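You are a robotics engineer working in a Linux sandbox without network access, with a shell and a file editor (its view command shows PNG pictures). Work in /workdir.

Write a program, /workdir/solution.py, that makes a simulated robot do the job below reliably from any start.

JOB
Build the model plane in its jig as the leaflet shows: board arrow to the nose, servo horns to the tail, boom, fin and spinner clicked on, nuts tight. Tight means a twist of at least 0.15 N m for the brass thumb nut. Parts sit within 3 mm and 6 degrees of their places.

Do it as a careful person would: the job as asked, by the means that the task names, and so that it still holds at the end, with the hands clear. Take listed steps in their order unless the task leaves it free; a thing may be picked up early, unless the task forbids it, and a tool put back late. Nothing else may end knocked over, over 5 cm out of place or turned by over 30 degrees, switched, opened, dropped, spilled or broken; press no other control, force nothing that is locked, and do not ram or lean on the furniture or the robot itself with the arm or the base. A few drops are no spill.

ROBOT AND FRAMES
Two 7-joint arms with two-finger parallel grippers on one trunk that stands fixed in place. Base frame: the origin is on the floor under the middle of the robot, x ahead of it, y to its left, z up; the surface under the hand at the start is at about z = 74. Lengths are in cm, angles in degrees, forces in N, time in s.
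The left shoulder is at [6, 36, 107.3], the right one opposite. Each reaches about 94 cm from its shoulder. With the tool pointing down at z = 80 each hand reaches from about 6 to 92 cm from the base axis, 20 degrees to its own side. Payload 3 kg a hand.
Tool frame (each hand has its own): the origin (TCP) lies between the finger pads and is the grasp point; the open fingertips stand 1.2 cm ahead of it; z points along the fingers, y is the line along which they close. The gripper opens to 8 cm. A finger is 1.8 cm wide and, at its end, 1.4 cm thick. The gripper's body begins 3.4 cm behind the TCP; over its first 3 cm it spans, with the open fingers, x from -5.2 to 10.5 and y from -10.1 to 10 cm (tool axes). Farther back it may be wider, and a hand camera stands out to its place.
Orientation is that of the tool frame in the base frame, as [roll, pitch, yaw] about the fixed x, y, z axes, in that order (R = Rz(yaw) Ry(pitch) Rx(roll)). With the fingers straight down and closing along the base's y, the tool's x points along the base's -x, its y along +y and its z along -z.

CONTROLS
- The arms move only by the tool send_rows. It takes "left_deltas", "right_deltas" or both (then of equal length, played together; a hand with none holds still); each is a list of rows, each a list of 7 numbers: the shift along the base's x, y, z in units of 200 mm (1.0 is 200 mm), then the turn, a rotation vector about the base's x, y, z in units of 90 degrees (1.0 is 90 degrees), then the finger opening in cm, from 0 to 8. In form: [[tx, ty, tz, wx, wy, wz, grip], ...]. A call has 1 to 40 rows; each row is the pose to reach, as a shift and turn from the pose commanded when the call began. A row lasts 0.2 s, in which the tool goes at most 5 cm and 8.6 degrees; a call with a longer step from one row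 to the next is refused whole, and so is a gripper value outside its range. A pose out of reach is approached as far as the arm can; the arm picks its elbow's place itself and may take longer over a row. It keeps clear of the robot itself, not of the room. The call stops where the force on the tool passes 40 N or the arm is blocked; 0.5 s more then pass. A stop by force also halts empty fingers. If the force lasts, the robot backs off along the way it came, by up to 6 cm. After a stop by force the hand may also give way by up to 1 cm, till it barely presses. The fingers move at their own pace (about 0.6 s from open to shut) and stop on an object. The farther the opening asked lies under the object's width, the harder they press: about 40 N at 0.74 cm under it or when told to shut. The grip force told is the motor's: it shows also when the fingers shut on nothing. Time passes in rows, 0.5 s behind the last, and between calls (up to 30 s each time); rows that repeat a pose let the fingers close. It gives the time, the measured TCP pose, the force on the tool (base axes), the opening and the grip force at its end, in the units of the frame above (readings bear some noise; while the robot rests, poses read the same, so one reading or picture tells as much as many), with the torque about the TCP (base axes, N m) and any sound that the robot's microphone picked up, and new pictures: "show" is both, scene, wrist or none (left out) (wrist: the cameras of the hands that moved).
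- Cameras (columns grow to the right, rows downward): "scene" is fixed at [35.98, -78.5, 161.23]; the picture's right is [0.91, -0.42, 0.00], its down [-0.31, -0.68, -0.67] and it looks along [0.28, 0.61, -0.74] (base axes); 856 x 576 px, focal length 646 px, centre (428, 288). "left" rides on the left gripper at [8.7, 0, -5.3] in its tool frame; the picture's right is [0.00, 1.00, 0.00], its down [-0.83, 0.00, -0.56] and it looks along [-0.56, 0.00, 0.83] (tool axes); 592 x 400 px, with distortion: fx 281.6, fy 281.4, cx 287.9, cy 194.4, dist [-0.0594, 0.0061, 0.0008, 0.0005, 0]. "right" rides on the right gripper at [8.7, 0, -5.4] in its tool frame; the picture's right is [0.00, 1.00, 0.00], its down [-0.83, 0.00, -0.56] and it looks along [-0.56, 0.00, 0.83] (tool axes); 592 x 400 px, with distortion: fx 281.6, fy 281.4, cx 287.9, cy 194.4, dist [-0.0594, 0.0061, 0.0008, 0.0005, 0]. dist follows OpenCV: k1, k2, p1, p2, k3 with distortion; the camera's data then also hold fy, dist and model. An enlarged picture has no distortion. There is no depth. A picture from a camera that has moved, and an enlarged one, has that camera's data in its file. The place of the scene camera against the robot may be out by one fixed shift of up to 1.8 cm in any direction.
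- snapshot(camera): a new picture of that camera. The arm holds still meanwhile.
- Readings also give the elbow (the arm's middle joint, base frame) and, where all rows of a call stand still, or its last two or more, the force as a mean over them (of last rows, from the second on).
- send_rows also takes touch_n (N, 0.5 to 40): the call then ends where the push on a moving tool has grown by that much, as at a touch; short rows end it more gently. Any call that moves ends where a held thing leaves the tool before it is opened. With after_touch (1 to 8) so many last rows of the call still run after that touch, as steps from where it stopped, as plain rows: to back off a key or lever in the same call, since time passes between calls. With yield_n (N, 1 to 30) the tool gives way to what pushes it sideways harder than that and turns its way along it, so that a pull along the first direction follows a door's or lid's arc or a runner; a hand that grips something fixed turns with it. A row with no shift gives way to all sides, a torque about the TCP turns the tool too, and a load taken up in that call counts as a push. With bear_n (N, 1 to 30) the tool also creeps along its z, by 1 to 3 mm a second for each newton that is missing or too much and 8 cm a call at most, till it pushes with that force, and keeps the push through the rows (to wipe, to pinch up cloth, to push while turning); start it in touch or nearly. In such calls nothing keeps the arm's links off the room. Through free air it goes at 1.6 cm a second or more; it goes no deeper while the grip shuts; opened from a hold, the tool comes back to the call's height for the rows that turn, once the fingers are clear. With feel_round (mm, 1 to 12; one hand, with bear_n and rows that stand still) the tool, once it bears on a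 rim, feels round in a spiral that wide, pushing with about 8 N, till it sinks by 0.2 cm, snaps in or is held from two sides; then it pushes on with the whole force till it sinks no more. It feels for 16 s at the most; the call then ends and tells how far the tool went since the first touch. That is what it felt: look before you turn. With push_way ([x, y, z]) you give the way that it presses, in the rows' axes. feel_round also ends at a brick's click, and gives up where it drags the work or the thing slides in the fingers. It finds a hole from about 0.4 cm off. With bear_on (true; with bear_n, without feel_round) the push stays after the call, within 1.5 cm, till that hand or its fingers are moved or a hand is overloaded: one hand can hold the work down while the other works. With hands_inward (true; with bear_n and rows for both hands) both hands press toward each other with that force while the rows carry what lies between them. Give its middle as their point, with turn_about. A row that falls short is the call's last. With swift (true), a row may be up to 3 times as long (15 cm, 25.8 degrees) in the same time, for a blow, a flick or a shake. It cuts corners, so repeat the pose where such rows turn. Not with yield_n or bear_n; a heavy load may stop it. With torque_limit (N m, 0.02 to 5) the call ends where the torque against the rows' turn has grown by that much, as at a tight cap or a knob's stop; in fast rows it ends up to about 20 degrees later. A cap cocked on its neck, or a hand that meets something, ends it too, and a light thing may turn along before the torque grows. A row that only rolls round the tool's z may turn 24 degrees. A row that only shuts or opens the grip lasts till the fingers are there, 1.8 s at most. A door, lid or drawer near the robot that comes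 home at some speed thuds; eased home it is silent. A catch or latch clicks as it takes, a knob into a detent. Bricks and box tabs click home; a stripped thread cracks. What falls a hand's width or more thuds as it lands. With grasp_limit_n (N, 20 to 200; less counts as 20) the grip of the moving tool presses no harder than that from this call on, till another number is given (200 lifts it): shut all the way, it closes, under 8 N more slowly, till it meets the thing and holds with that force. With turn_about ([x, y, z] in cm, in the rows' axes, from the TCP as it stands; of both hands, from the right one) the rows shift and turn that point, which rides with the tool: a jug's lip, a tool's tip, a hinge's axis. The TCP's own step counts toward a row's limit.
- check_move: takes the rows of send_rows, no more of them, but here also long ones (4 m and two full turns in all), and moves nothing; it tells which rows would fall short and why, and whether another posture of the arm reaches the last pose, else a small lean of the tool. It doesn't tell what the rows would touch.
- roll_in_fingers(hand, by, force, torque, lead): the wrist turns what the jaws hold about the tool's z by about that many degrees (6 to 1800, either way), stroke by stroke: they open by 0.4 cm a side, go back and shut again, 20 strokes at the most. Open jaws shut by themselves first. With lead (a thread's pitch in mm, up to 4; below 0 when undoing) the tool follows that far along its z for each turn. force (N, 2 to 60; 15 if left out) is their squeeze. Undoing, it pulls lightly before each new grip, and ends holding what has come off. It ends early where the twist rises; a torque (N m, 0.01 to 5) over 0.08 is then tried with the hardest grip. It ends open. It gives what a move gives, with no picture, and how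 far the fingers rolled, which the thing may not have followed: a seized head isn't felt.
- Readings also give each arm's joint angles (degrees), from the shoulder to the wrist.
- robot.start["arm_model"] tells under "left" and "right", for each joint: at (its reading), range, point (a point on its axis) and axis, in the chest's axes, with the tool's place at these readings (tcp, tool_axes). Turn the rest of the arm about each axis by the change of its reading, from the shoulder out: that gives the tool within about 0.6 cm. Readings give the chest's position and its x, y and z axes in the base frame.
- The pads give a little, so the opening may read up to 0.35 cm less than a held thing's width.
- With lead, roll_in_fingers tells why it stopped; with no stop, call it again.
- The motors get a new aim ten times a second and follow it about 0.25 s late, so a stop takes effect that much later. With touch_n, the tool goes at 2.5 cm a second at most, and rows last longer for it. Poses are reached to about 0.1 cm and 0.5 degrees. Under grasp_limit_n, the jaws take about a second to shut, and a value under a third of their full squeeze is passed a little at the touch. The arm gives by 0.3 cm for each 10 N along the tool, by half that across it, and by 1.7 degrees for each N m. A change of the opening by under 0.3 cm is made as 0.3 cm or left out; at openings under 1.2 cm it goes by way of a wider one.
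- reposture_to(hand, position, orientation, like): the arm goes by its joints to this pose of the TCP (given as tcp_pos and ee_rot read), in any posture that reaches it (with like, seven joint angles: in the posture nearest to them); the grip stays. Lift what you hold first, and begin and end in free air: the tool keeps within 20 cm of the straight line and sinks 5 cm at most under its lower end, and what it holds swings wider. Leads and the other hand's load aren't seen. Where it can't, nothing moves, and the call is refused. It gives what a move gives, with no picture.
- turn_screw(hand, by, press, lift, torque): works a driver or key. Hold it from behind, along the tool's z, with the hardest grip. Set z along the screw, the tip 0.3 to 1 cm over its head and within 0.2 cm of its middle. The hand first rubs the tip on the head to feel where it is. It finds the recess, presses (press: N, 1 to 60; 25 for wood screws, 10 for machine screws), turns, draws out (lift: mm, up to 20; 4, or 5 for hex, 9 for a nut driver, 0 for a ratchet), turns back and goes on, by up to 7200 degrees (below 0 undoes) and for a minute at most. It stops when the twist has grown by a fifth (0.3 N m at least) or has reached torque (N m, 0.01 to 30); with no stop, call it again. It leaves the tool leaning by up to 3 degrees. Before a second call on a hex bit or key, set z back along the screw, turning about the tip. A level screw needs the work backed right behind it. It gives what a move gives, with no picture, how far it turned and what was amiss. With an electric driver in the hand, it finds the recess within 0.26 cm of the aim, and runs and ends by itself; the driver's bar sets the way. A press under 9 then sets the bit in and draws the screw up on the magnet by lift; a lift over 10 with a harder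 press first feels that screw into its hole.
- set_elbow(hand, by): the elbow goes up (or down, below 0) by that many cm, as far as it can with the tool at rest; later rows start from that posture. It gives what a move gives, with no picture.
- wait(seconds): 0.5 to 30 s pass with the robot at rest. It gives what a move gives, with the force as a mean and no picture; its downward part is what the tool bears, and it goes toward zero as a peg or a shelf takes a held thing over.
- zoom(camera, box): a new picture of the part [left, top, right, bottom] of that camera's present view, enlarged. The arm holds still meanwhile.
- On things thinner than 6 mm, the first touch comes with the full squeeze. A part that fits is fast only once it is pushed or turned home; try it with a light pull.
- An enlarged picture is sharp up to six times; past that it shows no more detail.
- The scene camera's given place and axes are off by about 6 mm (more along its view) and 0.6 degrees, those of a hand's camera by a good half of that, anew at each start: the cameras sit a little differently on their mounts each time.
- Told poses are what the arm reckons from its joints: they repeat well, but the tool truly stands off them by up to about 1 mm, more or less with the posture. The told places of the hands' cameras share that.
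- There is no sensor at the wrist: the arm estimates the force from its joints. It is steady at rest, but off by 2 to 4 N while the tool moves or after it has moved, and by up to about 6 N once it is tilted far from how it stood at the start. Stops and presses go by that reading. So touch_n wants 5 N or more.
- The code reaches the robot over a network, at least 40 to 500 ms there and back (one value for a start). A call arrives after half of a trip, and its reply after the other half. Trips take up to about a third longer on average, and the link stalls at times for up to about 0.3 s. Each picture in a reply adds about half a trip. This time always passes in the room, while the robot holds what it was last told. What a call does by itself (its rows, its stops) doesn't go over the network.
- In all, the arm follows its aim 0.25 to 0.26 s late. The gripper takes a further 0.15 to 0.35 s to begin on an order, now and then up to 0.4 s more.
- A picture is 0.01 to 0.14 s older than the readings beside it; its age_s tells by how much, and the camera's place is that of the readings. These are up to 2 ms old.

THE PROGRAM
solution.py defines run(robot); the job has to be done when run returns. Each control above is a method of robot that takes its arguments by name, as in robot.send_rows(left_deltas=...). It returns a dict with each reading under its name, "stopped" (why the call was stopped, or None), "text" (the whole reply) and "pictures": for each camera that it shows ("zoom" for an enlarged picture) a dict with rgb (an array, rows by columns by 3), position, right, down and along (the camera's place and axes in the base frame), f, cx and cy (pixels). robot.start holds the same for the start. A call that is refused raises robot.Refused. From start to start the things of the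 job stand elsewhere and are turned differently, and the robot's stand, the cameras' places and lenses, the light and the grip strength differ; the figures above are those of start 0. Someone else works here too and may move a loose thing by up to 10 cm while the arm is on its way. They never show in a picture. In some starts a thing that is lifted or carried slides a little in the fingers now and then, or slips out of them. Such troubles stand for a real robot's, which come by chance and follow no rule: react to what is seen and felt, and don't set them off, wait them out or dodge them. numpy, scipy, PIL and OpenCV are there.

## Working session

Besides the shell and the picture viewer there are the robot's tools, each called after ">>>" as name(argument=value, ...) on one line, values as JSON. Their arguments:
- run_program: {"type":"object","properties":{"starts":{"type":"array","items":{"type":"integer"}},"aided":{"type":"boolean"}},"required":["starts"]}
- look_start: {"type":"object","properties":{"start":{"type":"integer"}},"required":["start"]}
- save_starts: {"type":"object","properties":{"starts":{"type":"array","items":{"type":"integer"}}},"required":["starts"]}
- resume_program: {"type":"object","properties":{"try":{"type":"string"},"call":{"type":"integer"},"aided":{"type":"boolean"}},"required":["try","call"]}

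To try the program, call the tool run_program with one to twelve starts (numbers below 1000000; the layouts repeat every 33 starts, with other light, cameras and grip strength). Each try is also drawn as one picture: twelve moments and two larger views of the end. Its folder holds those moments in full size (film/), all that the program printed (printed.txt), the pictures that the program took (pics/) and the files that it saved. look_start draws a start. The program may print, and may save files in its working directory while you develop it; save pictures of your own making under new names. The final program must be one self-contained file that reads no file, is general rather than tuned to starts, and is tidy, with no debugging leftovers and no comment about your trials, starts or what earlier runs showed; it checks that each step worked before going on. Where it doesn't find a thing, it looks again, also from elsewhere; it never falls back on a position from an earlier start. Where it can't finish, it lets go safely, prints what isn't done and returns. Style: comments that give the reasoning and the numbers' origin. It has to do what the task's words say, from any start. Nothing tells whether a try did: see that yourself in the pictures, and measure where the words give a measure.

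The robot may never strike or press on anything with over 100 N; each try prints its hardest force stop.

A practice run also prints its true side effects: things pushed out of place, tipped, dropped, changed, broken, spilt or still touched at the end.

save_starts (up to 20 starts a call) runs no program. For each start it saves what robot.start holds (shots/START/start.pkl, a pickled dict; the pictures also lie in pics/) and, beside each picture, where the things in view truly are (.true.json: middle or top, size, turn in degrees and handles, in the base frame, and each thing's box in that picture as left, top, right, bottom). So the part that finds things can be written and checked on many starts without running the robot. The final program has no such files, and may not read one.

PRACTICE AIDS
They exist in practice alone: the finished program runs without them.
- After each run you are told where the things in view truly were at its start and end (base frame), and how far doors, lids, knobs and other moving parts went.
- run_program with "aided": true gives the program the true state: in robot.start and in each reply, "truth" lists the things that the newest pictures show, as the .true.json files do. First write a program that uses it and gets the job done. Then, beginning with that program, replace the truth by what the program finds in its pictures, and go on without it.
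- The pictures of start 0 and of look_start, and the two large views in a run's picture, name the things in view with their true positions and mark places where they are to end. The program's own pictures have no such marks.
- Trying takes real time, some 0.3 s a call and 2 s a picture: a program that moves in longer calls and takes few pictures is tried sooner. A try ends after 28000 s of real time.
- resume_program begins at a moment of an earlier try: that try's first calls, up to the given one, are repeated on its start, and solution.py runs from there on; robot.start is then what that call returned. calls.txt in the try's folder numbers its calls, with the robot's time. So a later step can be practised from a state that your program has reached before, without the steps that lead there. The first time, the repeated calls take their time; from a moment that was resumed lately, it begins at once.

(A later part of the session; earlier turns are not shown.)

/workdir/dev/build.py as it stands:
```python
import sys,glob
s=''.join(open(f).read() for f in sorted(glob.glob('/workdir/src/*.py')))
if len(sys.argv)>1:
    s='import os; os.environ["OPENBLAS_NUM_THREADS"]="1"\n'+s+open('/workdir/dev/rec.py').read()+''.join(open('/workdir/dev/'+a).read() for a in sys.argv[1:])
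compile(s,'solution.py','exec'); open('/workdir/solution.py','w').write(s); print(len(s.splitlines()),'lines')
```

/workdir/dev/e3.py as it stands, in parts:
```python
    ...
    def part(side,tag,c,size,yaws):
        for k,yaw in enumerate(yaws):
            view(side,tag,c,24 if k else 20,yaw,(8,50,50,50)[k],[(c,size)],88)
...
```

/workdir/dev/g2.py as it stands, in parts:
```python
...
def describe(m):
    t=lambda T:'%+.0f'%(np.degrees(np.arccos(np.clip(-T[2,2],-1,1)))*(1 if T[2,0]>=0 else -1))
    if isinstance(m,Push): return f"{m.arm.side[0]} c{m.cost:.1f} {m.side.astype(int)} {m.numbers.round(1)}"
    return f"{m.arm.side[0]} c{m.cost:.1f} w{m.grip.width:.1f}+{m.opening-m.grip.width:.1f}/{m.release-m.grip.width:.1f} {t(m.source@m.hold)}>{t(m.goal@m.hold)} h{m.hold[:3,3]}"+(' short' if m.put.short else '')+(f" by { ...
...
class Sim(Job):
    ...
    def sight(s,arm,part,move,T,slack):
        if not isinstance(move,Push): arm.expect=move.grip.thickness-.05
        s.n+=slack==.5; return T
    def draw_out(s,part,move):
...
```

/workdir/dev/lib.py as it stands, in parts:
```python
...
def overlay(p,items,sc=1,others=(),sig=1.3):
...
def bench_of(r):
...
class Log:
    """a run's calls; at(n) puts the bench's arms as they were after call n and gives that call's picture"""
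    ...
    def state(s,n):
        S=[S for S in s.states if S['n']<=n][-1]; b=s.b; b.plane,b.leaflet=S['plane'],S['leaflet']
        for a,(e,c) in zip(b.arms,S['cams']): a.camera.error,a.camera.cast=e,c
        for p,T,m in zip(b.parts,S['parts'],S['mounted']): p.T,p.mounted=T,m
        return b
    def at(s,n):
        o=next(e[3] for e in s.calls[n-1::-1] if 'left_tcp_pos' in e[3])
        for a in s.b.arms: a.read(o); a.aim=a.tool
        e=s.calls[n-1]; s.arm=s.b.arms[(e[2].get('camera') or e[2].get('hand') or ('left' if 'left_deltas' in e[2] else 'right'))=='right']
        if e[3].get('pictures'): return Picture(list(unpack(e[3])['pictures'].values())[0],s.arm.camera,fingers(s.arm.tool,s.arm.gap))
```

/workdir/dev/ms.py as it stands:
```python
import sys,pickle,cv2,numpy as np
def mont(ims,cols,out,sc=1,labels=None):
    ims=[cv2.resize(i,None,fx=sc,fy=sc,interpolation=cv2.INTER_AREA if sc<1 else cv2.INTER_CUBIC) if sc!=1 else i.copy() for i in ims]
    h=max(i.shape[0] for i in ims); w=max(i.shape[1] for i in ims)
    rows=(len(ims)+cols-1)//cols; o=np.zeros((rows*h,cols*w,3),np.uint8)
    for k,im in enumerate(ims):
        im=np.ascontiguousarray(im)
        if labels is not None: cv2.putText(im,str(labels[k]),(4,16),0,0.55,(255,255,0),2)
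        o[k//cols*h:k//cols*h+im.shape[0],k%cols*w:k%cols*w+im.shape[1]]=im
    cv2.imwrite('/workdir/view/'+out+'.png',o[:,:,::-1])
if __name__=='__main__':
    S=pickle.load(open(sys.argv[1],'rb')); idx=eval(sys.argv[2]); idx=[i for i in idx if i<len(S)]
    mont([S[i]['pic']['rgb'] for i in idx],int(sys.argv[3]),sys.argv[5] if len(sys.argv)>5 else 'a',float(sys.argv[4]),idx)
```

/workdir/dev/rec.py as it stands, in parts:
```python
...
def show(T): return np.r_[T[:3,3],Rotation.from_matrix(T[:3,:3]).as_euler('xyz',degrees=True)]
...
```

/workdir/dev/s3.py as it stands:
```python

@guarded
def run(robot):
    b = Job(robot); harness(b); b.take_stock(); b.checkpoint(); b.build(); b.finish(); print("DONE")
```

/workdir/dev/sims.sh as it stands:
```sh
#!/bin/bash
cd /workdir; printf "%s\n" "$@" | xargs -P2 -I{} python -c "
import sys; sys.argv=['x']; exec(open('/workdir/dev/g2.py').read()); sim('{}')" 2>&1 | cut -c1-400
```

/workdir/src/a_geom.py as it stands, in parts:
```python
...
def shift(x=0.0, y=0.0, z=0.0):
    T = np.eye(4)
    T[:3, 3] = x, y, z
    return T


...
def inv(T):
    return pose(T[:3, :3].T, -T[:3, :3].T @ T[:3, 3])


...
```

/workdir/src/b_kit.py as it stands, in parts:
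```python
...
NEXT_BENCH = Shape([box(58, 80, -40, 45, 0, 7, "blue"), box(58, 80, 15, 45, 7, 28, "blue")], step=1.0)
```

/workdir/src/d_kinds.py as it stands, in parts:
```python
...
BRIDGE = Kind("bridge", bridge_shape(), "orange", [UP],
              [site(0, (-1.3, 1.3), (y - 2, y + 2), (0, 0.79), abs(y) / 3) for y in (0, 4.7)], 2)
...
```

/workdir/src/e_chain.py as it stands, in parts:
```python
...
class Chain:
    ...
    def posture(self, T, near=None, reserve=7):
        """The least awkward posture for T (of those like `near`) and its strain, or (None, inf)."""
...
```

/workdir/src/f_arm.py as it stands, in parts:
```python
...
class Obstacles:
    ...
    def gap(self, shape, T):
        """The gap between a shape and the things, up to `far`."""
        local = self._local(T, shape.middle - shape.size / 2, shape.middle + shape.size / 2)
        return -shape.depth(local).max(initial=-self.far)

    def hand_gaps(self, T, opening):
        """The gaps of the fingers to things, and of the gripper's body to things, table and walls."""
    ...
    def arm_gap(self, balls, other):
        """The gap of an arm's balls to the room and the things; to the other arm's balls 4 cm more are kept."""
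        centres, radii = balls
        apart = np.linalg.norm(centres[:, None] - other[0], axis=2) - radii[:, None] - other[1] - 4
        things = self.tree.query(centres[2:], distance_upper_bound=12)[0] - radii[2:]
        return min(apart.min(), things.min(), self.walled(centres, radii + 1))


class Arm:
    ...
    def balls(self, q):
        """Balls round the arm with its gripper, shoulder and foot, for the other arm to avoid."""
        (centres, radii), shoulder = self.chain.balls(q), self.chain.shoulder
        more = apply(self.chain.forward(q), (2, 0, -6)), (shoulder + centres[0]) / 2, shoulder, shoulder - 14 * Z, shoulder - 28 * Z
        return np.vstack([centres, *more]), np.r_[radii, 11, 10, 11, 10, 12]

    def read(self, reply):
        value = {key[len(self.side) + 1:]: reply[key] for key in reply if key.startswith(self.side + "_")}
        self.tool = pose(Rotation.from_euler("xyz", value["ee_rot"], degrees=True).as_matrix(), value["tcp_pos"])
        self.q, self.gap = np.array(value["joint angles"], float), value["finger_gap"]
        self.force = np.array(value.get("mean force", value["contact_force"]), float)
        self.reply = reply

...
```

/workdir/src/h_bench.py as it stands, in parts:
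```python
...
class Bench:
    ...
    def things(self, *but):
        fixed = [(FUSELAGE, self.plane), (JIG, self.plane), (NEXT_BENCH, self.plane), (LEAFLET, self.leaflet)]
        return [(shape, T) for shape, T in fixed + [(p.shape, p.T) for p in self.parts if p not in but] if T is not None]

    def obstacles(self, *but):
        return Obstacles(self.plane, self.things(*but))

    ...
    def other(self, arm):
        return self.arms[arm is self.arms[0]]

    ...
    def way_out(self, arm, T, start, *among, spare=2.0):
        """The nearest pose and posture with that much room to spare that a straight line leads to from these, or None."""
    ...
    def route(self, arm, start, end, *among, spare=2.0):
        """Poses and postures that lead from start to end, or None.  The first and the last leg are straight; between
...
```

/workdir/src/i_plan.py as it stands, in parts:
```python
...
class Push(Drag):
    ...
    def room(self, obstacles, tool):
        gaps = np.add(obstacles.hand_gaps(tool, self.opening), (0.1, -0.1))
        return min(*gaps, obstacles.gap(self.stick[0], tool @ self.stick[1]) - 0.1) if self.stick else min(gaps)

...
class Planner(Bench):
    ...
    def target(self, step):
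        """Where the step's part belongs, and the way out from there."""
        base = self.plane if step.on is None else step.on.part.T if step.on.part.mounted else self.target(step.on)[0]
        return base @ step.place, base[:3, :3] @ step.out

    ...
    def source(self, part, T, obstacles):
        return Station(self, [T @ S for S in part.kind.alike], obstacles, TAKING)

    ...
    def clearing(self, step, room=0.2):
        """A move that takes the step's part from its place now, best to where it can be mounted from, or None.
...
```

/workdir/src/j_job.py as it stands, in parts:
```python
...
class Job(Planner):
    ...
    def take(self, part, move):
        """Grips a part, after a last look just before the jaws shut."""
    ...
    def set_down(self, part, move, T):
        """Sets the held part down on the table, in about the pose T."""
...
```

```bash
cd /workdir && cat > dev/g11.py <<'E'
exec(open('/workdir/dev/g2.py').read())
import traceback
def ch(b):
    for s in b.steps[:9]: s.part.T=b.target(s)[0]; s.part.mounted=True
J,Job=Job,Sim; b=bench_of('032_start50'); Job=J; b.t=time.time(); b.lines=[]; b.notes=[]; b.verbose=True; b.n=0; ch(b)
step=next(s for s in b.steps if s.kind is BRIDGE); part=step.part; print(show(inv(b.plane)@part.T)); m=b.clearing(step); print(describe(m))
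a=m.arm
b.take(part,m); o=b.obstacles(part); load=(part.shape,part.in_hand)
print(b.room(a,a.aim,a.q,o,a.gap,load),a.q,a.chain.posture(a.aim)[0], b.way_out(a,a.aim,a.q,o,a.gap,load), o.gap(part.shape,part.T))
try: b.set_down(part,m,m.goal)
except Trouble: traceback.print_exc()
E
python dev/g11.py
```

```text
[  8.73  14.61   0.01  -0.05  -0.02 161.57]
r c3.7 w2.6+1.2/0.7 +20>+20 h[0.   4.25 1.62]
-0.3446688735485077 [  17.67   72.18   -1.15   54.    -16.96   38.62 -132.2 ] [  18.54   72.18   -2.68   54.1   -14.92   38.4  -133.  ] (array([[  0.89,  -0.32,   0.33,  85.51],
       [ -0.3 ,  -0.95,  -0.11, -13.72],
       [  0.34,  -0.  ,  -0.94,  78.99],
       [  0.  ,   0.  ,   0.  ,   1.  ]]), array([  17.7 ,   67.41,   -1.07,   57.84,  -16.78,   39.52, -132.56])) 2.5Traceback (most recent call last):
  File "/workdir/dev/g11.py", line 10, in <module>
    try: b.set_down(part,m,m.goal)
         ~~~~~~~~~~^^^^^^^^^^^^^^^
  File "/workdir/src/j_job.py", line 148, in set_down
    self.travel(arm, shift(0, 0, 3) @ T @ move.hold, part=part)
    ~~~~~~~~~~~^^^^^^^^^^^^^^^^^^^^^^^^^^^^^^^^^^^^^^^^^^^^^^^^
  File "/workdir/src/h_bench.py", line 99, in travel
    self.park(arm, part)
    ~~~~~~~~~^^^^^^^^^^^
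  File "/workdir/src/h_bench.py", line 109, in park
    self.travel(arm, arm.parking, arm.parked, part)
    ~~~~~~~~~~~^^^^^^^^^^^^^^^^^^^^^^^^^^^^^^^^^^^^
  File "/workdir/src/h_bench.py", line 98, in travel
    raise Trouble(f"no free way for the {arm.side} arm")
Trouble: no free way for the right arm
```

```bash
cd /workdir && cat >> dev/g11.py <<'E'
T=shift(0,0,3)@m.goal@m.hold; print(show(T),show(m.above[0]),a.chain.posture(T),m.above[1])
st=(m.source@m.hold,a.chain.posture(m.source@m.hold)[0])
for s in (st,(a.aim,a.q)):
  for e in (m.above,(T,a.chain.posture(T)[0]),(a.parking,a.parked)):
    w=b.route(a,s,e,o,a.gap,load); print(w and [(show(x)[:3].round(),q.round()) for x,q in w[:2]])
T0,q0=b.way_out(a,*st,o,a.gap,load); print(show(T0),q0,b.room(a,T0,q0,o,a.gap,load))
T0,q0=b.way_out(a,a.aim,a.q,o,a.gap,load); print(show(T0),q0,b.room(a,T0,q0,o,a.gap,load))
print(o.hand_gaps(a.aim,a.gap),o.arm_gap(a.chain.balls(a.q),b.other(a).balls(b.other(a).parked)))
E
python dev/g11.py 2>&1 | tail -11
```

```text
       [  0.  ,   0.  ,   0.  ,   1.  ]]), array([  17.7 ,   67.41,   -1.07,   57.84,  -16.78,   39.52, -132.56])) 2.5
[  31.51  -14.37   78.68 -180.    -20.   -170.  ] [  31.51  -14.37   78.68 -180.    -20.   -170.  ] (array([ 41.86,  12.12,  -3.16, 154.3 ,  18.92,  32.77,  11.  ]), np.float64(0.07485675909564449)) [ 44.56  12.18  -5.62 154.23  19.94  32.96  10.27]
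None
None
None
None
None
None
[  85.51  -13.72   78.99 -179.98  -20.05  -18.45] [  18.06   67.41   -1.67   57.88  -16.01   39.43 -132.88] 2.4907881832122802
[  85.51  -13.72   78.99 -179.98  -20.05  -18.45] [  17.7    67.41   -1.07   57.84  -16.78   39.52 -132.56] 2.4907881832122802
(np.float64(2.5), np.float64(1.4755125662277422)) 0.9636099673239844
```

```bash
cd /workdir && sed -i 's/s.n+=slack==.5; return T/s.n+=slack==.5; part.T=T; return T/' dev/g2.py && python dev/build.py s3.py && (nohup dev/sims.sh 032_start50 018_start3 031_start39 031_start41 031_start43 032_start53 032_start55 > sims.out 2>&1 &)
```

```text
2508 lines
```

>>> run_program(starts=[66,67,68,104,70,72,74])

```text
start 66: the program ran to its end; ended at 1448 s after 671 calls; force stops 0; side effects: none; picture: runs/034_start66/film.png
truly, at the start (base frame, cm): yellow battery middle [73.1, 44.2, 75.1], turned 67.0 degrees; purple receiver middle [49.3, 9.9, 74.9], turned 133.0 degrees; tail servo middle [44.5, 18.1, 75.8], turned 86.0 degrees; tail servo middle [56.6, 8.2, 75.8], turned -89.0 degrees; blue spacer middle [41.4, 38.0, 74.6], turned 119.0 degrees; blue spacer middle [55.4, 16.9, 74.6], turned -92.0 degrees; blue spacer middle [62.1, 27.9, 74.6], turned -93.0 degrees; blue spacer middle [76.4, 3.4, 74.6], turned 18.0 degrees; controller board middle [71.4, -16.9, 74.5], turned 46.0 degrees; cardboard tailplane middle [51.5, 30.4, 74.6], turned -92.0 degrees; green-tipped wing middle [60.5, -47.7, 75.5], turned 29.0 degrees; red-tipped wing middle [79.5, -40.8, 75.5], turned -157.0 degrees; wing bridge middle [82.0, -24.0, 74.4], turned 7.0 degrees; red motor middle [47.4, -1.9, 76.7], turned 107.0 degrees; small propeller middle [84.9, 30.3, 74.5], turned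 -151.0 degrees; tail boom middle [67.9, 11.5, 75.9], turned -88.0 degrees
truly, at the end (base frame, cm): yellow battery middle [62.1, -17.7, 82.0], turned -90.0 degrees; purple receiver middle [62.0, 2.0, 81.8], turned 90.0 degrees; tail servo middle [63.7, -2.4, 82.7], turned -90.0 degrees; tail servo middle [60.3, -2.3, 82.7], turned -90.0 degrees; controller board middle [62.0, -8.5, 82.7], turned -90.0 degrees; cardboard tailplane middle [62.0, 20.4, 83.4], turned -90.0 degrees; green-tipped wing middle [50.2, -9.5, 82.9], turned -90.0 degrees; red-tipped wing middle [73.8, -9.5, 82.9], turned -90.0 degrees; wing bridge middle [62.1, -12.4, 84.8], turned 90.0 degrees; red motor middle [62.0, -24.3, 82.8], turned -91.0 degrees; small propeller middle [62.0, -25.4, 82.7], turned 11.0 degrees; tail boom middle [62.0, 13.6, 83.3], turned -90.0 degrees; cardboard fin middle [62.0, 20.7, 88.0], turned -91.0 degrees; brass thumb nut middle [56.5, -12.5, 85.8], turned -114.0 degrees; brass thumb nut middle [67.5, -12.5, 85.8], turned -12.0 degrees; white spinner middle [61.9, -27.4, 82.8], turned -1.0 degrees
board: stopped in row 4 (right hand): the held thing left the tool; the commanded pose is now the measured one
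board: it isn't where it was
spinner: it has moved a little
DONE
671 calls, sim 1448 s, real 1710 s

start 67: the program ran to its end; ended at 1523 s after 730 calls; force stops 0; side effects: none; picture: runs/034_start67/film.png
truly, at the start (base frame, cm): yellow battery middle [44.5, 23.7, 75.1], turned 174.0 degrees; purple receiver middle [81.7, 24.9, 74.9], turned -25.0 degrees; tail servo middle [47.8, 39.2, 75.8], turned -45.0 degrees; tail servo middle [69.1, 24.1, 75.8], turned 67.0 degrees; blue spacer middle [51.6, 25.1, 74.6], turned 78.0 degrees; blue spacer middle [52.3, 17.1, 74.6], turned 59.0 degrees; blue spacer middle [51.2, 10.0, 74.6], turned -142.0 degrees; blue spacer middle [50.1, 29.3, 74.6], turned -15.0 degrees; controller board middle [60.8, -39.4, 74.5], turned -91.0 degrees; cardboard tailplane middle [54.1, 50.9, 74.6], turned 45.0 degrees; green-tipped wing middle [37.0, -7.2, 75.5], turned -92.0 degrees; red-tipped wing middle [61.1, -24.1, 75.5], turned -159.0 degrees; wing bridge middle [70.3, 11.6, 74.4], turned 167.0 degrees; red motor middle [44.9, -19.8, 76.7], turned 155.0 degrees; small propeller middle [80.4, 42.5, 74.5], turned 139.0 degrees; tail boom middle [62.6, 34.0, 75.0], turned 23.0 degrees
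truly, at the end (base frame, cm): yellow battery middle [61.9, -7.7, 82.0], turned -90.0 degrees; purple receiver middle [62.0, 11.9, 81.8], turned -90.0 degrees; tail servo middle [63.7, 7.5, 82.7], turned -90.0 degrees; tail servo middle [60.3, 7.6, 82.7], turned -90.0 degrees; blue spacer middle [60.2, -0.3, 81.5], turned 132.0 degrees; blue spacer middle [63.8, -0.3, 81.5], turned -166.0 degrees; controller board middle [62.0, 1.5, 82.7], turned -90.0 degrees; cardboard tailplane middle [62.1, 30.3, 83.4], turned -90.0 degrees; green-tipped wing middle [50.2, 0.5, 82.9], turned -90.0 degrees; red-tipped wing middle [73.8, 0.3, 82.9], turned -91.0 degrees; wing bridge middle [61.9, -2.4, 84.8], turned -90.0 degrees; red motor middle [62.0, -14.3, 82.8], turned 91.0 degrees; small propeller middle [62.0, -15.4, 82.7], turned 179.0 degrees; tail boom middle [62.1, 23.6, 83.3], turned -90.0 degrees; cardboard fin middle [62.1, 30.7, 88.0], turned -91.0 degrees; brass thumb nut middle [67.5, -2.5, 85.8], turned -131.0 degrees
boom: stopped (right hand): the held thing left the tool; the commanded pose is now the measured one
REFUSED reposture_to it found no way there; nothing moved
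REFUSED reposture_to it found no way there; nothing moved
REFUSED reposture_to it found no way there; nothing moved
fin: the right arm can't go there: it found no way there; nothing moved
REFUSED reposture_to it found no way there; nothing moved
REFUSED reposture_to it found no way there; nothing moved
REFUSED reposture_to it found no way there; nothing moved
fin: the right arm can't go there: it found no way there; nothing moved
thumb nut: stopped (right hand): the held thing left the tool; the commanded pose is now the measured one
thumb nut: it has moved a little
thumb nut: it has moved a little
DONE
724 calls, sim 1523 s, real 1834 s

start 68: the program ran to its end; ended at 1343 s after 646 calls; force stops 0; side effects: none; picture: runs/034_start68/film.png
truly, at the start (base frame, cm): yellow battery middle [63.2, 36.3, 75.1], turned 150.0 degrees; purple receiver middle [86.1, 31.1, 74.9], turned -164.0 degrees; tail servo middle [52.7, 13.7, 75.8], turned -65.0 degrees; tail servo middle [52.6, 52.1, 75.8], turned 159.0 degrees; blue spacer middle [37.1, 7.6, 74.6], turned -17.0 degrees; blue spacer middle [49.4, 19.8, 74.6], turned 113.0 degrees; blue spacer middle [83.9, 20.2, 74.6], turned 163.0 degrees; blue spacer middle [64.9, 29.3, 74.6], turned 132.0 degrees; controller board middle [63.9, -26.7, 74.5], turned 167.0 degrees; cardboard tailplane middle [69.6, 8.0, 74.6], turned 3.0 degrees; green-tipped wing middle [57.4, -46.6, 75.5], turned -109.0 degrees; red-tipped wing middle [77.4, -22.1, 75.5], turned -3.0 degrees; wing bridge middle [76.0, 17.6, 74.4], turned 1.0 degrees; red motor middle [51.6, -17.5, 76.7], turned -39.0 degrees; small propeller middle [79.1, 36.8, 74.5], turned -101.0 degrees; tail boom middle [83.0, 1.0, 75.0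], turned 95.0 degrees
truly, at the end (base frame, cm): yellow battery middle [62.0, -12.7, 82.0], turned 90.0 degrees; purple receiver middle [62.0, 6.9, 81.8], turned 90.0 degrees; tail servo middle [60.3, 2.7, 82.7], turned -90.0 degrees; tail servo middle [63.7, 2.6, 82.7], turned -90.0 degrees; blue spacer middle [63.8, -5.3, 81.5], turned -122.0 degrees; controller board middle [62.0, -3.4, 82.7], turned -90.0 degrees; cardboard tailplane middle [62.0, 25.4, 83.4], turned -90.0 degrees; green-tipped wing middle [50.2, -4.5, 82.9], turned -90.0 degrees; red-tipped wing middle [73.8, -4.6, 82.9], turned -90.0 degrees; wing bridge middle [62.1, -7.5, 84.8], turned -90.0 degrees; red motor middle [62.1, -19.3, 82.8], turned 180.0 degrees; small propeller middle [62.1, -20.4, 82.7], turned -180.0 degrees; tail boom middle [62.0, 18.6, 83.3], turned -90.0 degrees; cardboard fin middle [62.0, 25.7, 88.0], turned -89.0 degrees; brass thumb nut middle [67.5, -7.5, 85.8], turned -79.0 degrees; brass thumb nut middle [56.5, -7.5, 85.8], turned -82.0 degrees
boom: it isn't where it was
REFUSED reposture_to it found no way there; nothing moved
REFUSED reposture_to it found no way there; nothing moved
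DONE
644 calls, sim 1343 s, real 1669 s

start 104: the program ran to its end; ended at 797 s after 450 calls; force stops 0; side effects: none; picture: runs/034_start104/film.png
truly, at the start (base frame, cm): yellow battery middle [48.4, 21.5, 75.1], turned -3.0 degrees; purple receiver middle [51.0, 47.9, 74.9], turned -169.0 degrees; tail servo middle [64.4, 33.9, 75.8], turned -175.0 degrees; tail servo middle [48.4, 29.3, 75.8], turned 122.0 degrees; blue spacer middle [65.5, 40.8, 74.6], turned 103.0 degrees; blue spacer middle [47.9, -8.8, 74.6], turned -28.0 degrees; blue spacer middle [59.2, 36.7, 74.6], turned -22.0 degrees; blue spacer middle [78.9, 13.9, 74.6], turned -146.0 degrees; controller board middle [65.8, -32.4, 74.5], turned 19.0 degrees; cardboard tailplane middle [59.3, 23.5, 74.6], turned 8.0 degrees; green-tipped wing middle [48.3, -18.6, 75.5], turned -115.0 degrees; red-tipped wing middle [78.1, -24.8, 75.5], turned 175.0 degrees; wing bridge middle [92.1, 35.1, 74.4], turned 37.0 degrees; red motor middle [84.5, -10.9, 76.7], turned -61.0 degrees; small propeller middle [79.6, 5.2, 74.5], turned -155.0 degrees; tail boom middle [77.5, 25.3, 75.0], turned -43.0 degrees
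truly, at the end (base frame, cm): yellow battery middle [67.1, -12.6, 82.0], turned -90.0 degrees; purple receiver middle [67.1, 6.9, 81.8], turned 90.0 degrees; tail servo middle [68.7, 2.6, 82.7], turned -90.0 degrees; tail servo middle [65.3, 2.6, 82.7], turned -90.0 degrees; blue spacer middle [65.3, -5.3, 81.5], turned -156.0 degrees; blue spacer middle [68.8, -1.6, 81.5], turned 40.0 degrees; blue spacer middle [68.9, -5.3, 81.5], turned -76.0 degrees; blue spacer middle [65.3, -1.7, 81.5], turned -10.0 degrees; controller board middle [67.1, -3.5, 82.7], turned -90.0 degrees; cardboard tailplane middle [59.3, 23.5, 74.6], turned 8.0 degrees; green-tipped wing middle [48.3, -18.6, 75.5], turned -115.0 degrees; red-tipped wing middle [81.5, -33.3, 75.5], turned -80.0 degrees; wing bridge middle [81.1, 38.9, 74.4], turned 51.0 degrees; red motor middle [38.9, 11.9, 76.7], turned 137.0 degrees; small propeller middle [81.0, 13.1, 74.5], turned -169.0 degrees; tail boom middle [77.5, 25.3, 75.0], turned -43.0 degrees
motor: stopped (right hand): the held thing left the tool; the commanded pose is now the measured one
Traceback (most recent call last):
  File "solution.py", line 2428, in build
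    self.advance(later, False)
    ~~~~~~~~~~~~^^^^^^^^^^^^^^
  File "solution.py", line 2388, in advance
    self.search(lost)
    ~~~~~~~~~~~^^^^^^
  File "solution.py", line 2092, in search
    raise Failure(f"the {part.kind.name} wasn't found")
<run_path>.Failure: the spinner wasn't found
450 calls, sim 796 s, real 875 s

start 70: the program ran to its end; ended at 510 s after 290 calls; force stops 0; side effects: none; picture: runs/034_start70/film.png
truly, at the start (base frame, cm): yellow battery middle [69.5, 43.2, 75.1], turned -130.0 degrees; purple receiver middle [79.2, 12.2, 74.9], turned -3.0 degrees; tail servo middle [47.9, 44.2, 75.8], turned -128.0 degrees; tail servo middle [50.4, 24.7, 75.8], turned 175.0 degrees; blue spacer middle [71.4, 6.8, 74.6], turned 73.0 degrees; blue spacer middle [55.3, 49.2, 74.6], turned -165.0 degrees; blue spacer middle [41.7, -1.7, 74.6], turned 50.0 degrees; blue spacer middle [78.3, 2.8, 74.6], turned -76.0 degrees; controller board middle [71.6, -45.5, 74.5], turned -74.0 degrees; cardboard tailplane middle [92.0, 39.3, 74.6], turned -3.0 degrees; green-tipped wing middle [45.8, -31.7, 75.5], turned 52.0 degrees; red-tipped wing middle [65.8, -27.8, 75.5], turned 84.0 degrees; wing bridge middle [78.1, 25.8, 74.4], turned -23.0 degrees; red motor middle [42.4, -9.7, 76.7], turned 122.0 degrees; small propeller middle [56.8, 34.6, 74.5], turned -110.0 degrees; tail boom middle [71.0, 22.9, 75.9], turned -94.0 degrees
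truly, at the end (base frame, cm): yellow battery middle [62.1, -7.7, 82.0], turned 90.0 degrees; purple receiver middle [62.1, 11.9, 81.8], turned 90.0 degrees; tail servo middle [63.7, 7.5, 82.7], turned -90.0 degrees; tail servo middle [60.3, 7.5, 82.7], turned -89.0 degrees; blue spacer middle [63.8, -0.3, 81.5], turned 177.0 degrees; blue spacer middle [60.2, -0.3, 81.5], turned 113.0 degrees; controller board middle [62.0, 1.5, 82.7], turned -90.0 degrees; cardboard tailplane middle [92.0, 39.3, 74.6], turned -3.0 degrees; green-tipped wing middle [45.8, -31.7, 75.5], turned 52.0 degrees; red-tipped wing middle [65.8, -27.8, 75.5], turned 84.0 degrees; wing bridge middle [77.3, 20.2, 74.4], turned -23.0 degrees; red motor middle [42.4, -9.7, 76.7], turned 122.0 degrees; small propeller middle [56.8, 34.6, 74.5], turned -110.0 degrees; tail boom middle [61.9, 23.6, 83.4], turned -89.0 degrees; cardboard fin middle [79.0, -13.7, 74.6], turned -52.0 degrees; brass thumb nut middle [49.0, 36.6, 74.6], turned 14.0 degrees
boom: no free way for the left arm
boom: no free way for the left arm
boom: no free way for the left arm
boom: no free way for the left arm
boom: no free way for the left arm
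boom: no free way for the left arm
boom: no free way for the left arm
boom: no free way for the left arm
boom: no free way for the left arm
boom: no free way for the left arm
boom: no free way for the left arm
boom: no free way for the left arm
boom: no free way for the left arm
Traceback (most recent call last):
  File "solution.py", line 2508, in run
    b = Job(robot); harness(b); b.take_stock(); b.checkpoint(); b.build(); b.finish(); print("DONE")
                                                                ~~~~~~~^^
  File "solution.py", line 2430, in build
    self.advance(step, True)
    ~~~~~~~~~~~~^^^^^^^^^^^^
  File "solution.py", line 2401, in advance
    raise Failure(f"the {part.kind.name} gave trouble time after time")
<run_path>.Failure: the boom gave trouble time after time
290 calls, sim 510 s, real 536 s

start 72: the program ran to its end; ended at 1506 s after 719 calls; force stops 0; side effects: none; picture: runs/034_start72/film.png
truly, at the start (base frame, cm): yellow battery middle [69.9, 36.7, 75.1], turned -68.0 degrees; purple receiver middle [68.9, 45.6, 74.9], turned -104.0 degrees; tail servo middle [32.1, 35.6, 75.8], turned 120.0 degrees; tail servo middle [62.7, 47.3, 75.8], turned -137.0 degrees; blue spacer middle [82.5, 9.9, 74.6], turned -148.0 degrees; blue spacer middle [48.8, 44.5, 74.6], turned 14.0 degrees; blue spacer middle [49.6, 48.9, 74.6], turned 140.0 degrees; blue spacer middle [39.6, 22.8, 74.6], turned 45.0 degrees; controller board middle [73.0, -26.1, 74.5], turned 41.0 degrees; cardboard tailplane middle [55.4, 44.4, 74.6], turned -2.0 degrees; green-tipped wing middle [33.1, -30.1, 75.5], turned -46.0 degrees; red-tipped wing middle [75.0, -13.1, 75.5], turned -109.0 degrees; wing bridge middle [74.6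, 9.5, 74.4], turned -140.0 degrees; red motor middle [59.8, -19.8, 76.7], turned -170.0 degrees; small propeller middle [92.7, 40.6, 74.5], turned -104.0 degrees; tail boom middle [77.1, 27.1, 75.0], turned -88.0 degrees
truly, at the end (base frame, cm): yellow battery middle [62.1, -7.7, 82.0], turned -90.0 degrees; purple receiver middle [62.1, 11.9, 81.8], turned -90.0 degrees; tail servo middle [63.8, 7.6, 82.7], turned -90.0 degrees; tail servo middle [60.4, 7.6, 82.7], turned -90.0 degrees; blue spacer middle [63.8, -0.3, 81.5], turned -156.0 degrees; blue spacer middle [60.2, -0.3, 81.5], turned 13.0 degrees; controller board middle [62.0, 1.6, 82.7], turned -90.0 degrees; cardboard tailplane middle [62.0, 30.3, 83.4], turned -90.0 degrees; green-tipped wing middle [50.2, 0.5, 82.9], turned -91.0 degrees; red-tipped wing middle [73.9, 0.5, 82.9], turned -90.0 degrees; wing bridge middle [62.1, -2.5, 84.8], turned 90.0 degrees; red motor middle [62.1, -14.2, 82.8], turned 0.0 degrees; small propeller middle [62.1, -15.4, 82.7], turned -177.0 degrees; tail boom middle [62.0, 23.6, 83.3], turned -90.0 degrees; cardboard fin middle [62.0, 30.7, 88.0], turned -90.0 degrees; brass thumb nut middle [67.5, -2.5, 85.8], turned -10.0 degrees
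REFUSED reposture_to it found no way there; nothing moved
REFUSED reposture_to it found no way there; nothing moved
REFUSED reposture_to it found no way there; nothing moved
fin: it isn't where it was
REFUSED reposture_to it found no way there; nothing moved
DONE
715 calls, sim 1506 s, real 1893 s

start 74: the program ran to its end; ended at 1714 s after 792 calls; force stops 0; side effects: none; picture: runs/034_start74/film.png
truly, at the start (base frame, cm): yellow battery middle [77.0, 32.6, 75.1], turned 142.0 degrees; purple receiver middle [39.6, 13.1, 74.9], turned -54.0 degrees; tail servo middle [49.3, 48.8, 75.8], turned -153.0 degrees; tail servo middle [39.5, 20.1, 75.8], turned -18.0 degrees; blue spacer middle [54.5, 26.1, 74.6], turned 38.0 degrees; blue spacer middle [51.3, 55.9, 74.6], turned -96.0 degrees; blue spacer middle [37.1, 34.4, 74.6], turned 109.0 degrees; blue spacer middle [68.9, 30.3, 74.6], turned 50.0 degrees; controller board middle [50.2, -31.8, 74.5], turned -111.0 degrees; cardboard tailplane middle [64.1, 44.7, 74.6], turned -45.0 degrees; green-tipped wing middle [46.9, -11.7, 75.5], turned -116.0 degrees; red-tipped wing middle [63.2, -43.6, 75.5], turned -168.0 degrees; wing bridge middle [80.3, 2.1, 74.4], turned 18.0 degrees; red motor middle [69.3, -6.1, 76.7], turned -117.0 degrees; small propeller middle [82.2, 47.8, 74.5], turned 165.0 degrees; tail boom middle [70.7, 13.9, 75.0], turned -63.0 degrees
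truly, at the end (base frame, cm): yellow battery middle [62.0, -7.7, 82.0], turned 90.0 degrees; purple receiver middle [62.0, 11.9, 81.8], turned -91.0 degrees; tail servo middle [63.7, 7.6, 82.7], turned -90.0 degrees; tail servo middle [60.4, 7.6, 82.7], turned -90.0 degrees; blue spacer middle [63.8, -0.3, 81.5], turned 129.0 degrees; controller board middle [62.1, 1.5, 82.7], turned -90.0 degrees; cardboard tailplane middle [62.1, 30.3, 83.4], turned -90.0 degrees; green-tipped wing middle [50.2, 0.5, 82.9], turned -91.0 degrees; red-tipped wing middle [73.8, 0.5, 82.9], turned -89.0 degrees; wing bridge middle [62.0, -2.5, 84.8], turned 90.0 degrees; red motor middle [62.1, -14.2, 82.8], turned 90.0 degrees; small propeller middle [62.1, -15.4, 82.7], turned -175.0 degrees; tail boom middle [62.0, 23.6, 83.3], turned -90.0 degrees; cardboard fin middle [62.0, 30.7, 88.0], turned -90.0 degrees; brass thumb nut middle [56.5, -2.5, 85.8], turned -168.0 degrees; brass thumb nut middle [67.5, -2.5, 85.8], turned 89.0 degrees
battery: stopped (left hand): the held thing left the tool; the commanded pose is now the measured one
battery: it isn't where it was
battery: stopped (left hand): the held thing left the tool; the commanded pose is now the measured one
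bridge: stopped in row 3 (left hand): the held thing left the tool; the commanded pose is now the measured one
fin: it isn't where it was
REFUSED reposture_to it found no way there; nothing moved
REFUSED reposture_to it found no way there; nothing moved
REFUSED reposture_to it found no way there; nothing moved
DONE
789 calls, sim 1714 s, real 1859 s
```

View /workdir/runs/034_start67/film.png

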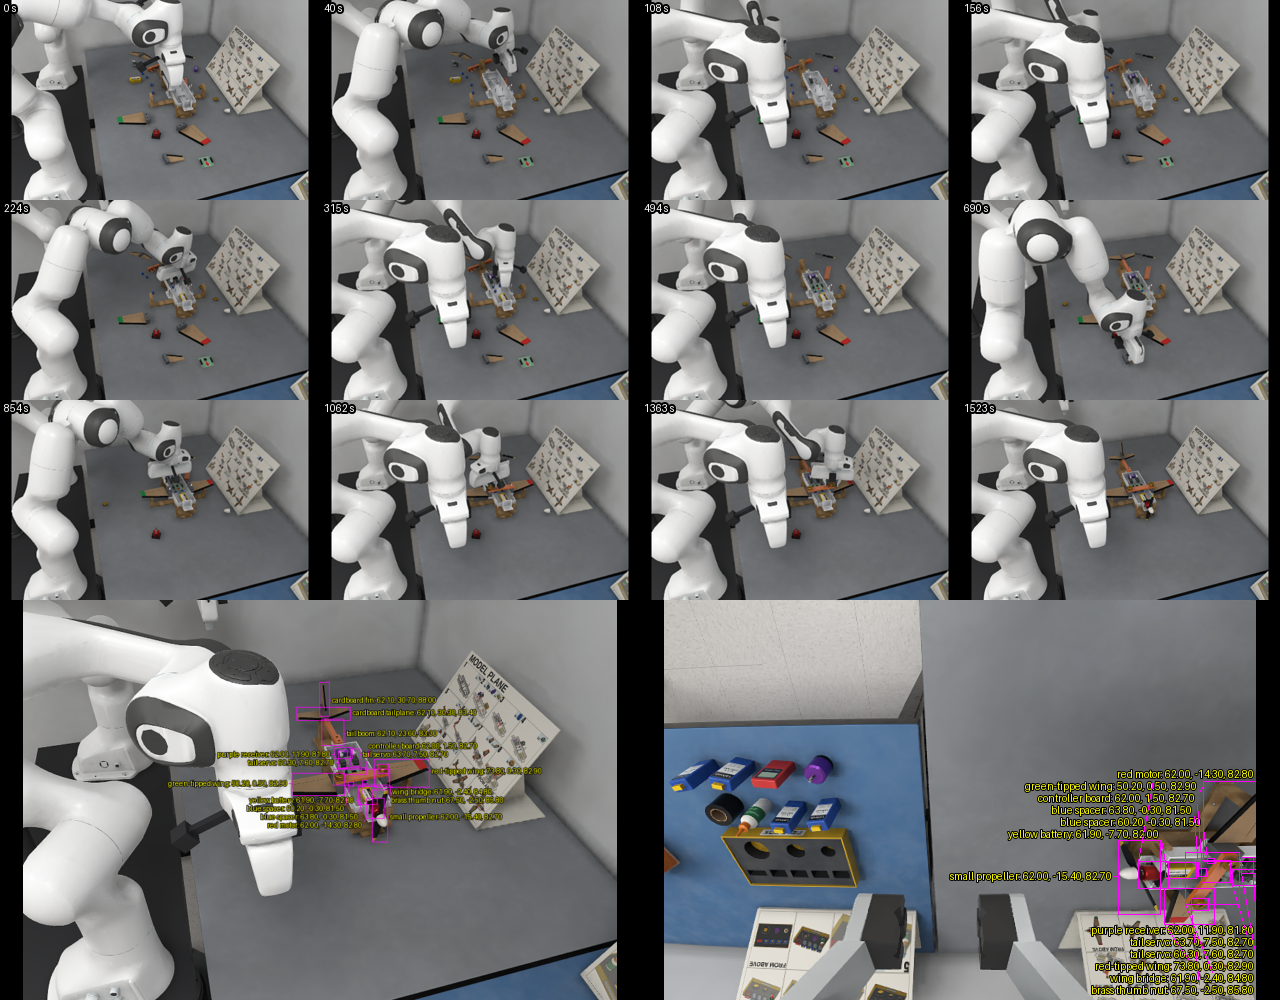

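```bash
cd /workdir && cat sims.out; sed -n '/spinner blocked/,$p' runs/034_start104/log.txt | cut -c1-170 | grep -v "hold\|base\|down\|shut" | head -24; echo; grep -A14 -m1 "boom mount" runs/034_start70/log.txt | cut -c1-250
```

```text
032_start50 93s 28 moves ok [27s spacer push l c3.3]
018_start3 199s 29 moves ok [26s spacer push l c4.7] [6s spinner drag r c6.1] [22s spinner blocked by red-tipped] [26s spinner push r c1.3]
031_start39 212s 31 moves ok [9s bridge drag l c4.6] [70s thumb nut push l c0.9] [9s thumb nut blocked by red-tipped] [4s thumb nut drag r c5.4] [14s propeller push l c2.0] [29s spinner push r c1.7] [3s boom move l c5.3] [9s fin move r c6.1]
031_start41 111s 30 moves ok [12s motor drag r c8.1] [18s boom drag l c4.7] [3s boom move l c6.7]
031_start43 227s 30 moves ok [4s servo drag l c3.5] [62s spacer push l c1.4] [49s spinner push l c2.1] [2s spinner drag l c4.1] [3s boom move l c5.1] [15s fin move r c5.1]
032_start53 435s 31 moves ok [61s spacer push l c1.3] [63s thumb nut move l c2.1] [77s spinner push l c1.9] [92s thumb nut move l c2.8]
032_start55 264s 29 moves ok [59s spacer move r c0.2] [99s red-tipped] [29s fin move l c0.0]
322 spinner blocked by red-tipped wing
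322 red-tipped wing move r c0.4 w1.8+1.2/0.7 -0>-0 h[-1.54  0.    1.95]
327   sight 0.69/1055 [-0.05 -0.   -0.03] [-0.16 -0.17  0.12]
331   sight 0.73/784 [-0.05 -0.01 -0.08] [ 0.07  0.23 -0.19]
342   pushes [(np.float64(6.7), np.float64(0.35)), (np.float64(6.5), np.float64(0.31)), (np.float64(5.6), np.float64(0.26)), (np.float64(5.4), np.float64(0.19)), (np.floa
342 spinner push r c2.4 [ 0 -1  0] [-2.2 19.6  5.8  4.   0.6  0.4 14.3]
347   sight 0.83/159 [ 0.07 -0.03 -0.  ] [0.2  0.52 0.18]
350   pushed [-0.05  0.05 -0.  ]
450 spinner            merit -0.03 0.45/0.25 0.45/0.25 0.45/0.26 0.45/0.28 0.45/0.27 0.45/0.28 0.45/0.27 0.45/0.19 0.45/0.19 0.45/0.20 0.45/0.24 0.45/0.24 0.45/0.26 [  23

263 boom mount l c1.2 w1.4+1.2/0.7 +0>-0 h[-9.   0.   1.4]
268   sight 0.89/533 [-0.05 -0.05 -0.06] [-0.03  0.02 -0.01]
272   sight 0.89/603 [-0.01  0.03 -0.02] [ 0.14 -0.    0.01]
273   shut gap 1.33 of 1.40 33.5
279   hold 0.78 0.78/527 [ 0.02 -0.16  0.14] [-0.05 -0.06  0.29] [ 0.02 -0.16  0.15] [-0.1  -0.07  0.28]
279   base 0.00/0 [0. 0. 0.] [0. 0. 0.] [1.2 1.2 1. ]
281   in left 0.07 of 1.63 [-0.2  1.2  0.4]  False
282   press 14 [62.03 25.58 82.88] [-2.28  3.51 11.97] 
283   press 22 [62.05 25.58 82.88] [-4.39  3.4  20.98] 
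284   press 30 [62.1  25.58 82.86] [-7.16  3.69 28.51] 
288   base 0.92/36 [-0.05  0.    0.01] [0.06 0.   0.45] [0.13 0.33 0.98]
288   seat 0.77/623 [0.06 0.05 0.13] [-0.84 -0.69  0.55]
288 boom mount r c0.1 w2.0+0.7/0.7 -0>-0 h[0.   0.   1.45]
288   TROUBLE no free way for the left arm
289 boom mount r c0.1 w2.0+0.7/0.7 -0>-0 h[0.   0.   1.45]
```

```bash
cd /workdir && python - <<'E'
exec(open('/workdir/dev/lib.py').read())
L=Log('034_start104'); ims=[]
for n in range(343,400):
    b=L.state(n); p=L.at(n); e=L.calls[n-1]
    if n<362: print(n,e[1],show(L.arm.tool).round(1),L.arm.force,e[3].get('heard'),e[3].get('stopped'))
    if p is not None and len(ims)<6: ims.append(overlay(p,[t for t in b.things() if t[0] not in (NEXT_BENCH,)]))
mont(ims,3,'a',1)
E
```

```text
343 send_rows [ 75.3 -34.8  80.7 179.9   0.1 100.2] [ 1.5  1.  -1.1] None None
344 reposture_to [ 76.6 -13.5  83.3 173.9 -19.2 179.9] [ 2.4  1.  -2.2] None None
345 send_rows [ 76.6 -13.4  82.7 173.9 -19.3 179.7] [ 1.6 -0.8 -0.7] None None
346 send_rows [ 76.6 -13.4  82.7 173.9 -19.3 179.7] [ 1.51 -0.8  -0.87] None None
347 zoom [ 76.6 -13.4  82.7 173.9 -19.3 179.7] [ 1.51 -0.8  -0.87] None None
348 send_rows [ 75.4 -13.1  79.5 173.9 -19.2 179.7] [2.8 1.8 0.3] None None
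349 send_rows [ 74.4 -12.8  76.6 173.9 -19.3 179.7] [ 2.6  2.5 -1.3] None None
350 send_rows [ 74.  -27.1  76.6 173.9 -19.3 179.7] [ 3.   2.3 -2.1] None None
351 send_rows [ 73.9 -26.7  76.6 174.  -19.3 179.7] [ 2.8  0.4 -0.4] None None
352 send_rows [ 75.  -27.1  79.7 174.  -19.2 179.7] [ 1.1  0.9 -2.7] None None
353 send_rows [ 75.  -27.   81.8 173.9 -19.3 179.7] [ 2.   1.1 -0.7] None None
354 reposture_to [  30.   -50.   112.  -180.    -0.2 -179.9] [ 3.   1.6 -0.6] None None
355 reposture_to [  70.3  -25.6   94.6  179.8  -14.1 -170.7] [1.7 0.8 0.4] None None
356 snapshot [  70.3  -25.6   94.6  179.8  -14.1 -170.7] [1.7 0.8 0.4] None None
357 reposture_to [  72.8  -28.1   94.6  179.7  -14.2 -100.9] [ 1.2  2.1 -0.2] None None
358 snapshot [  72.8  -28.1   94.6  179.7  -14.2 -100.9] [ 1.2  2.1 -0.2] None None
359 reposture_to [ 71.7 -22.4  94.6 179.9 -14.  119.2] [ 2.4  0.8 -1.3] None None
360 snapshot [ 71.7 -22.4  94.6 179.9 -14.  119.2] [ 2.4  0.8 -1.3] None None
361 reposture_to [  30.   -50.   112.  -179.9    0.2 -179.9] [ 1.5  0.2 -1.1] None None
```

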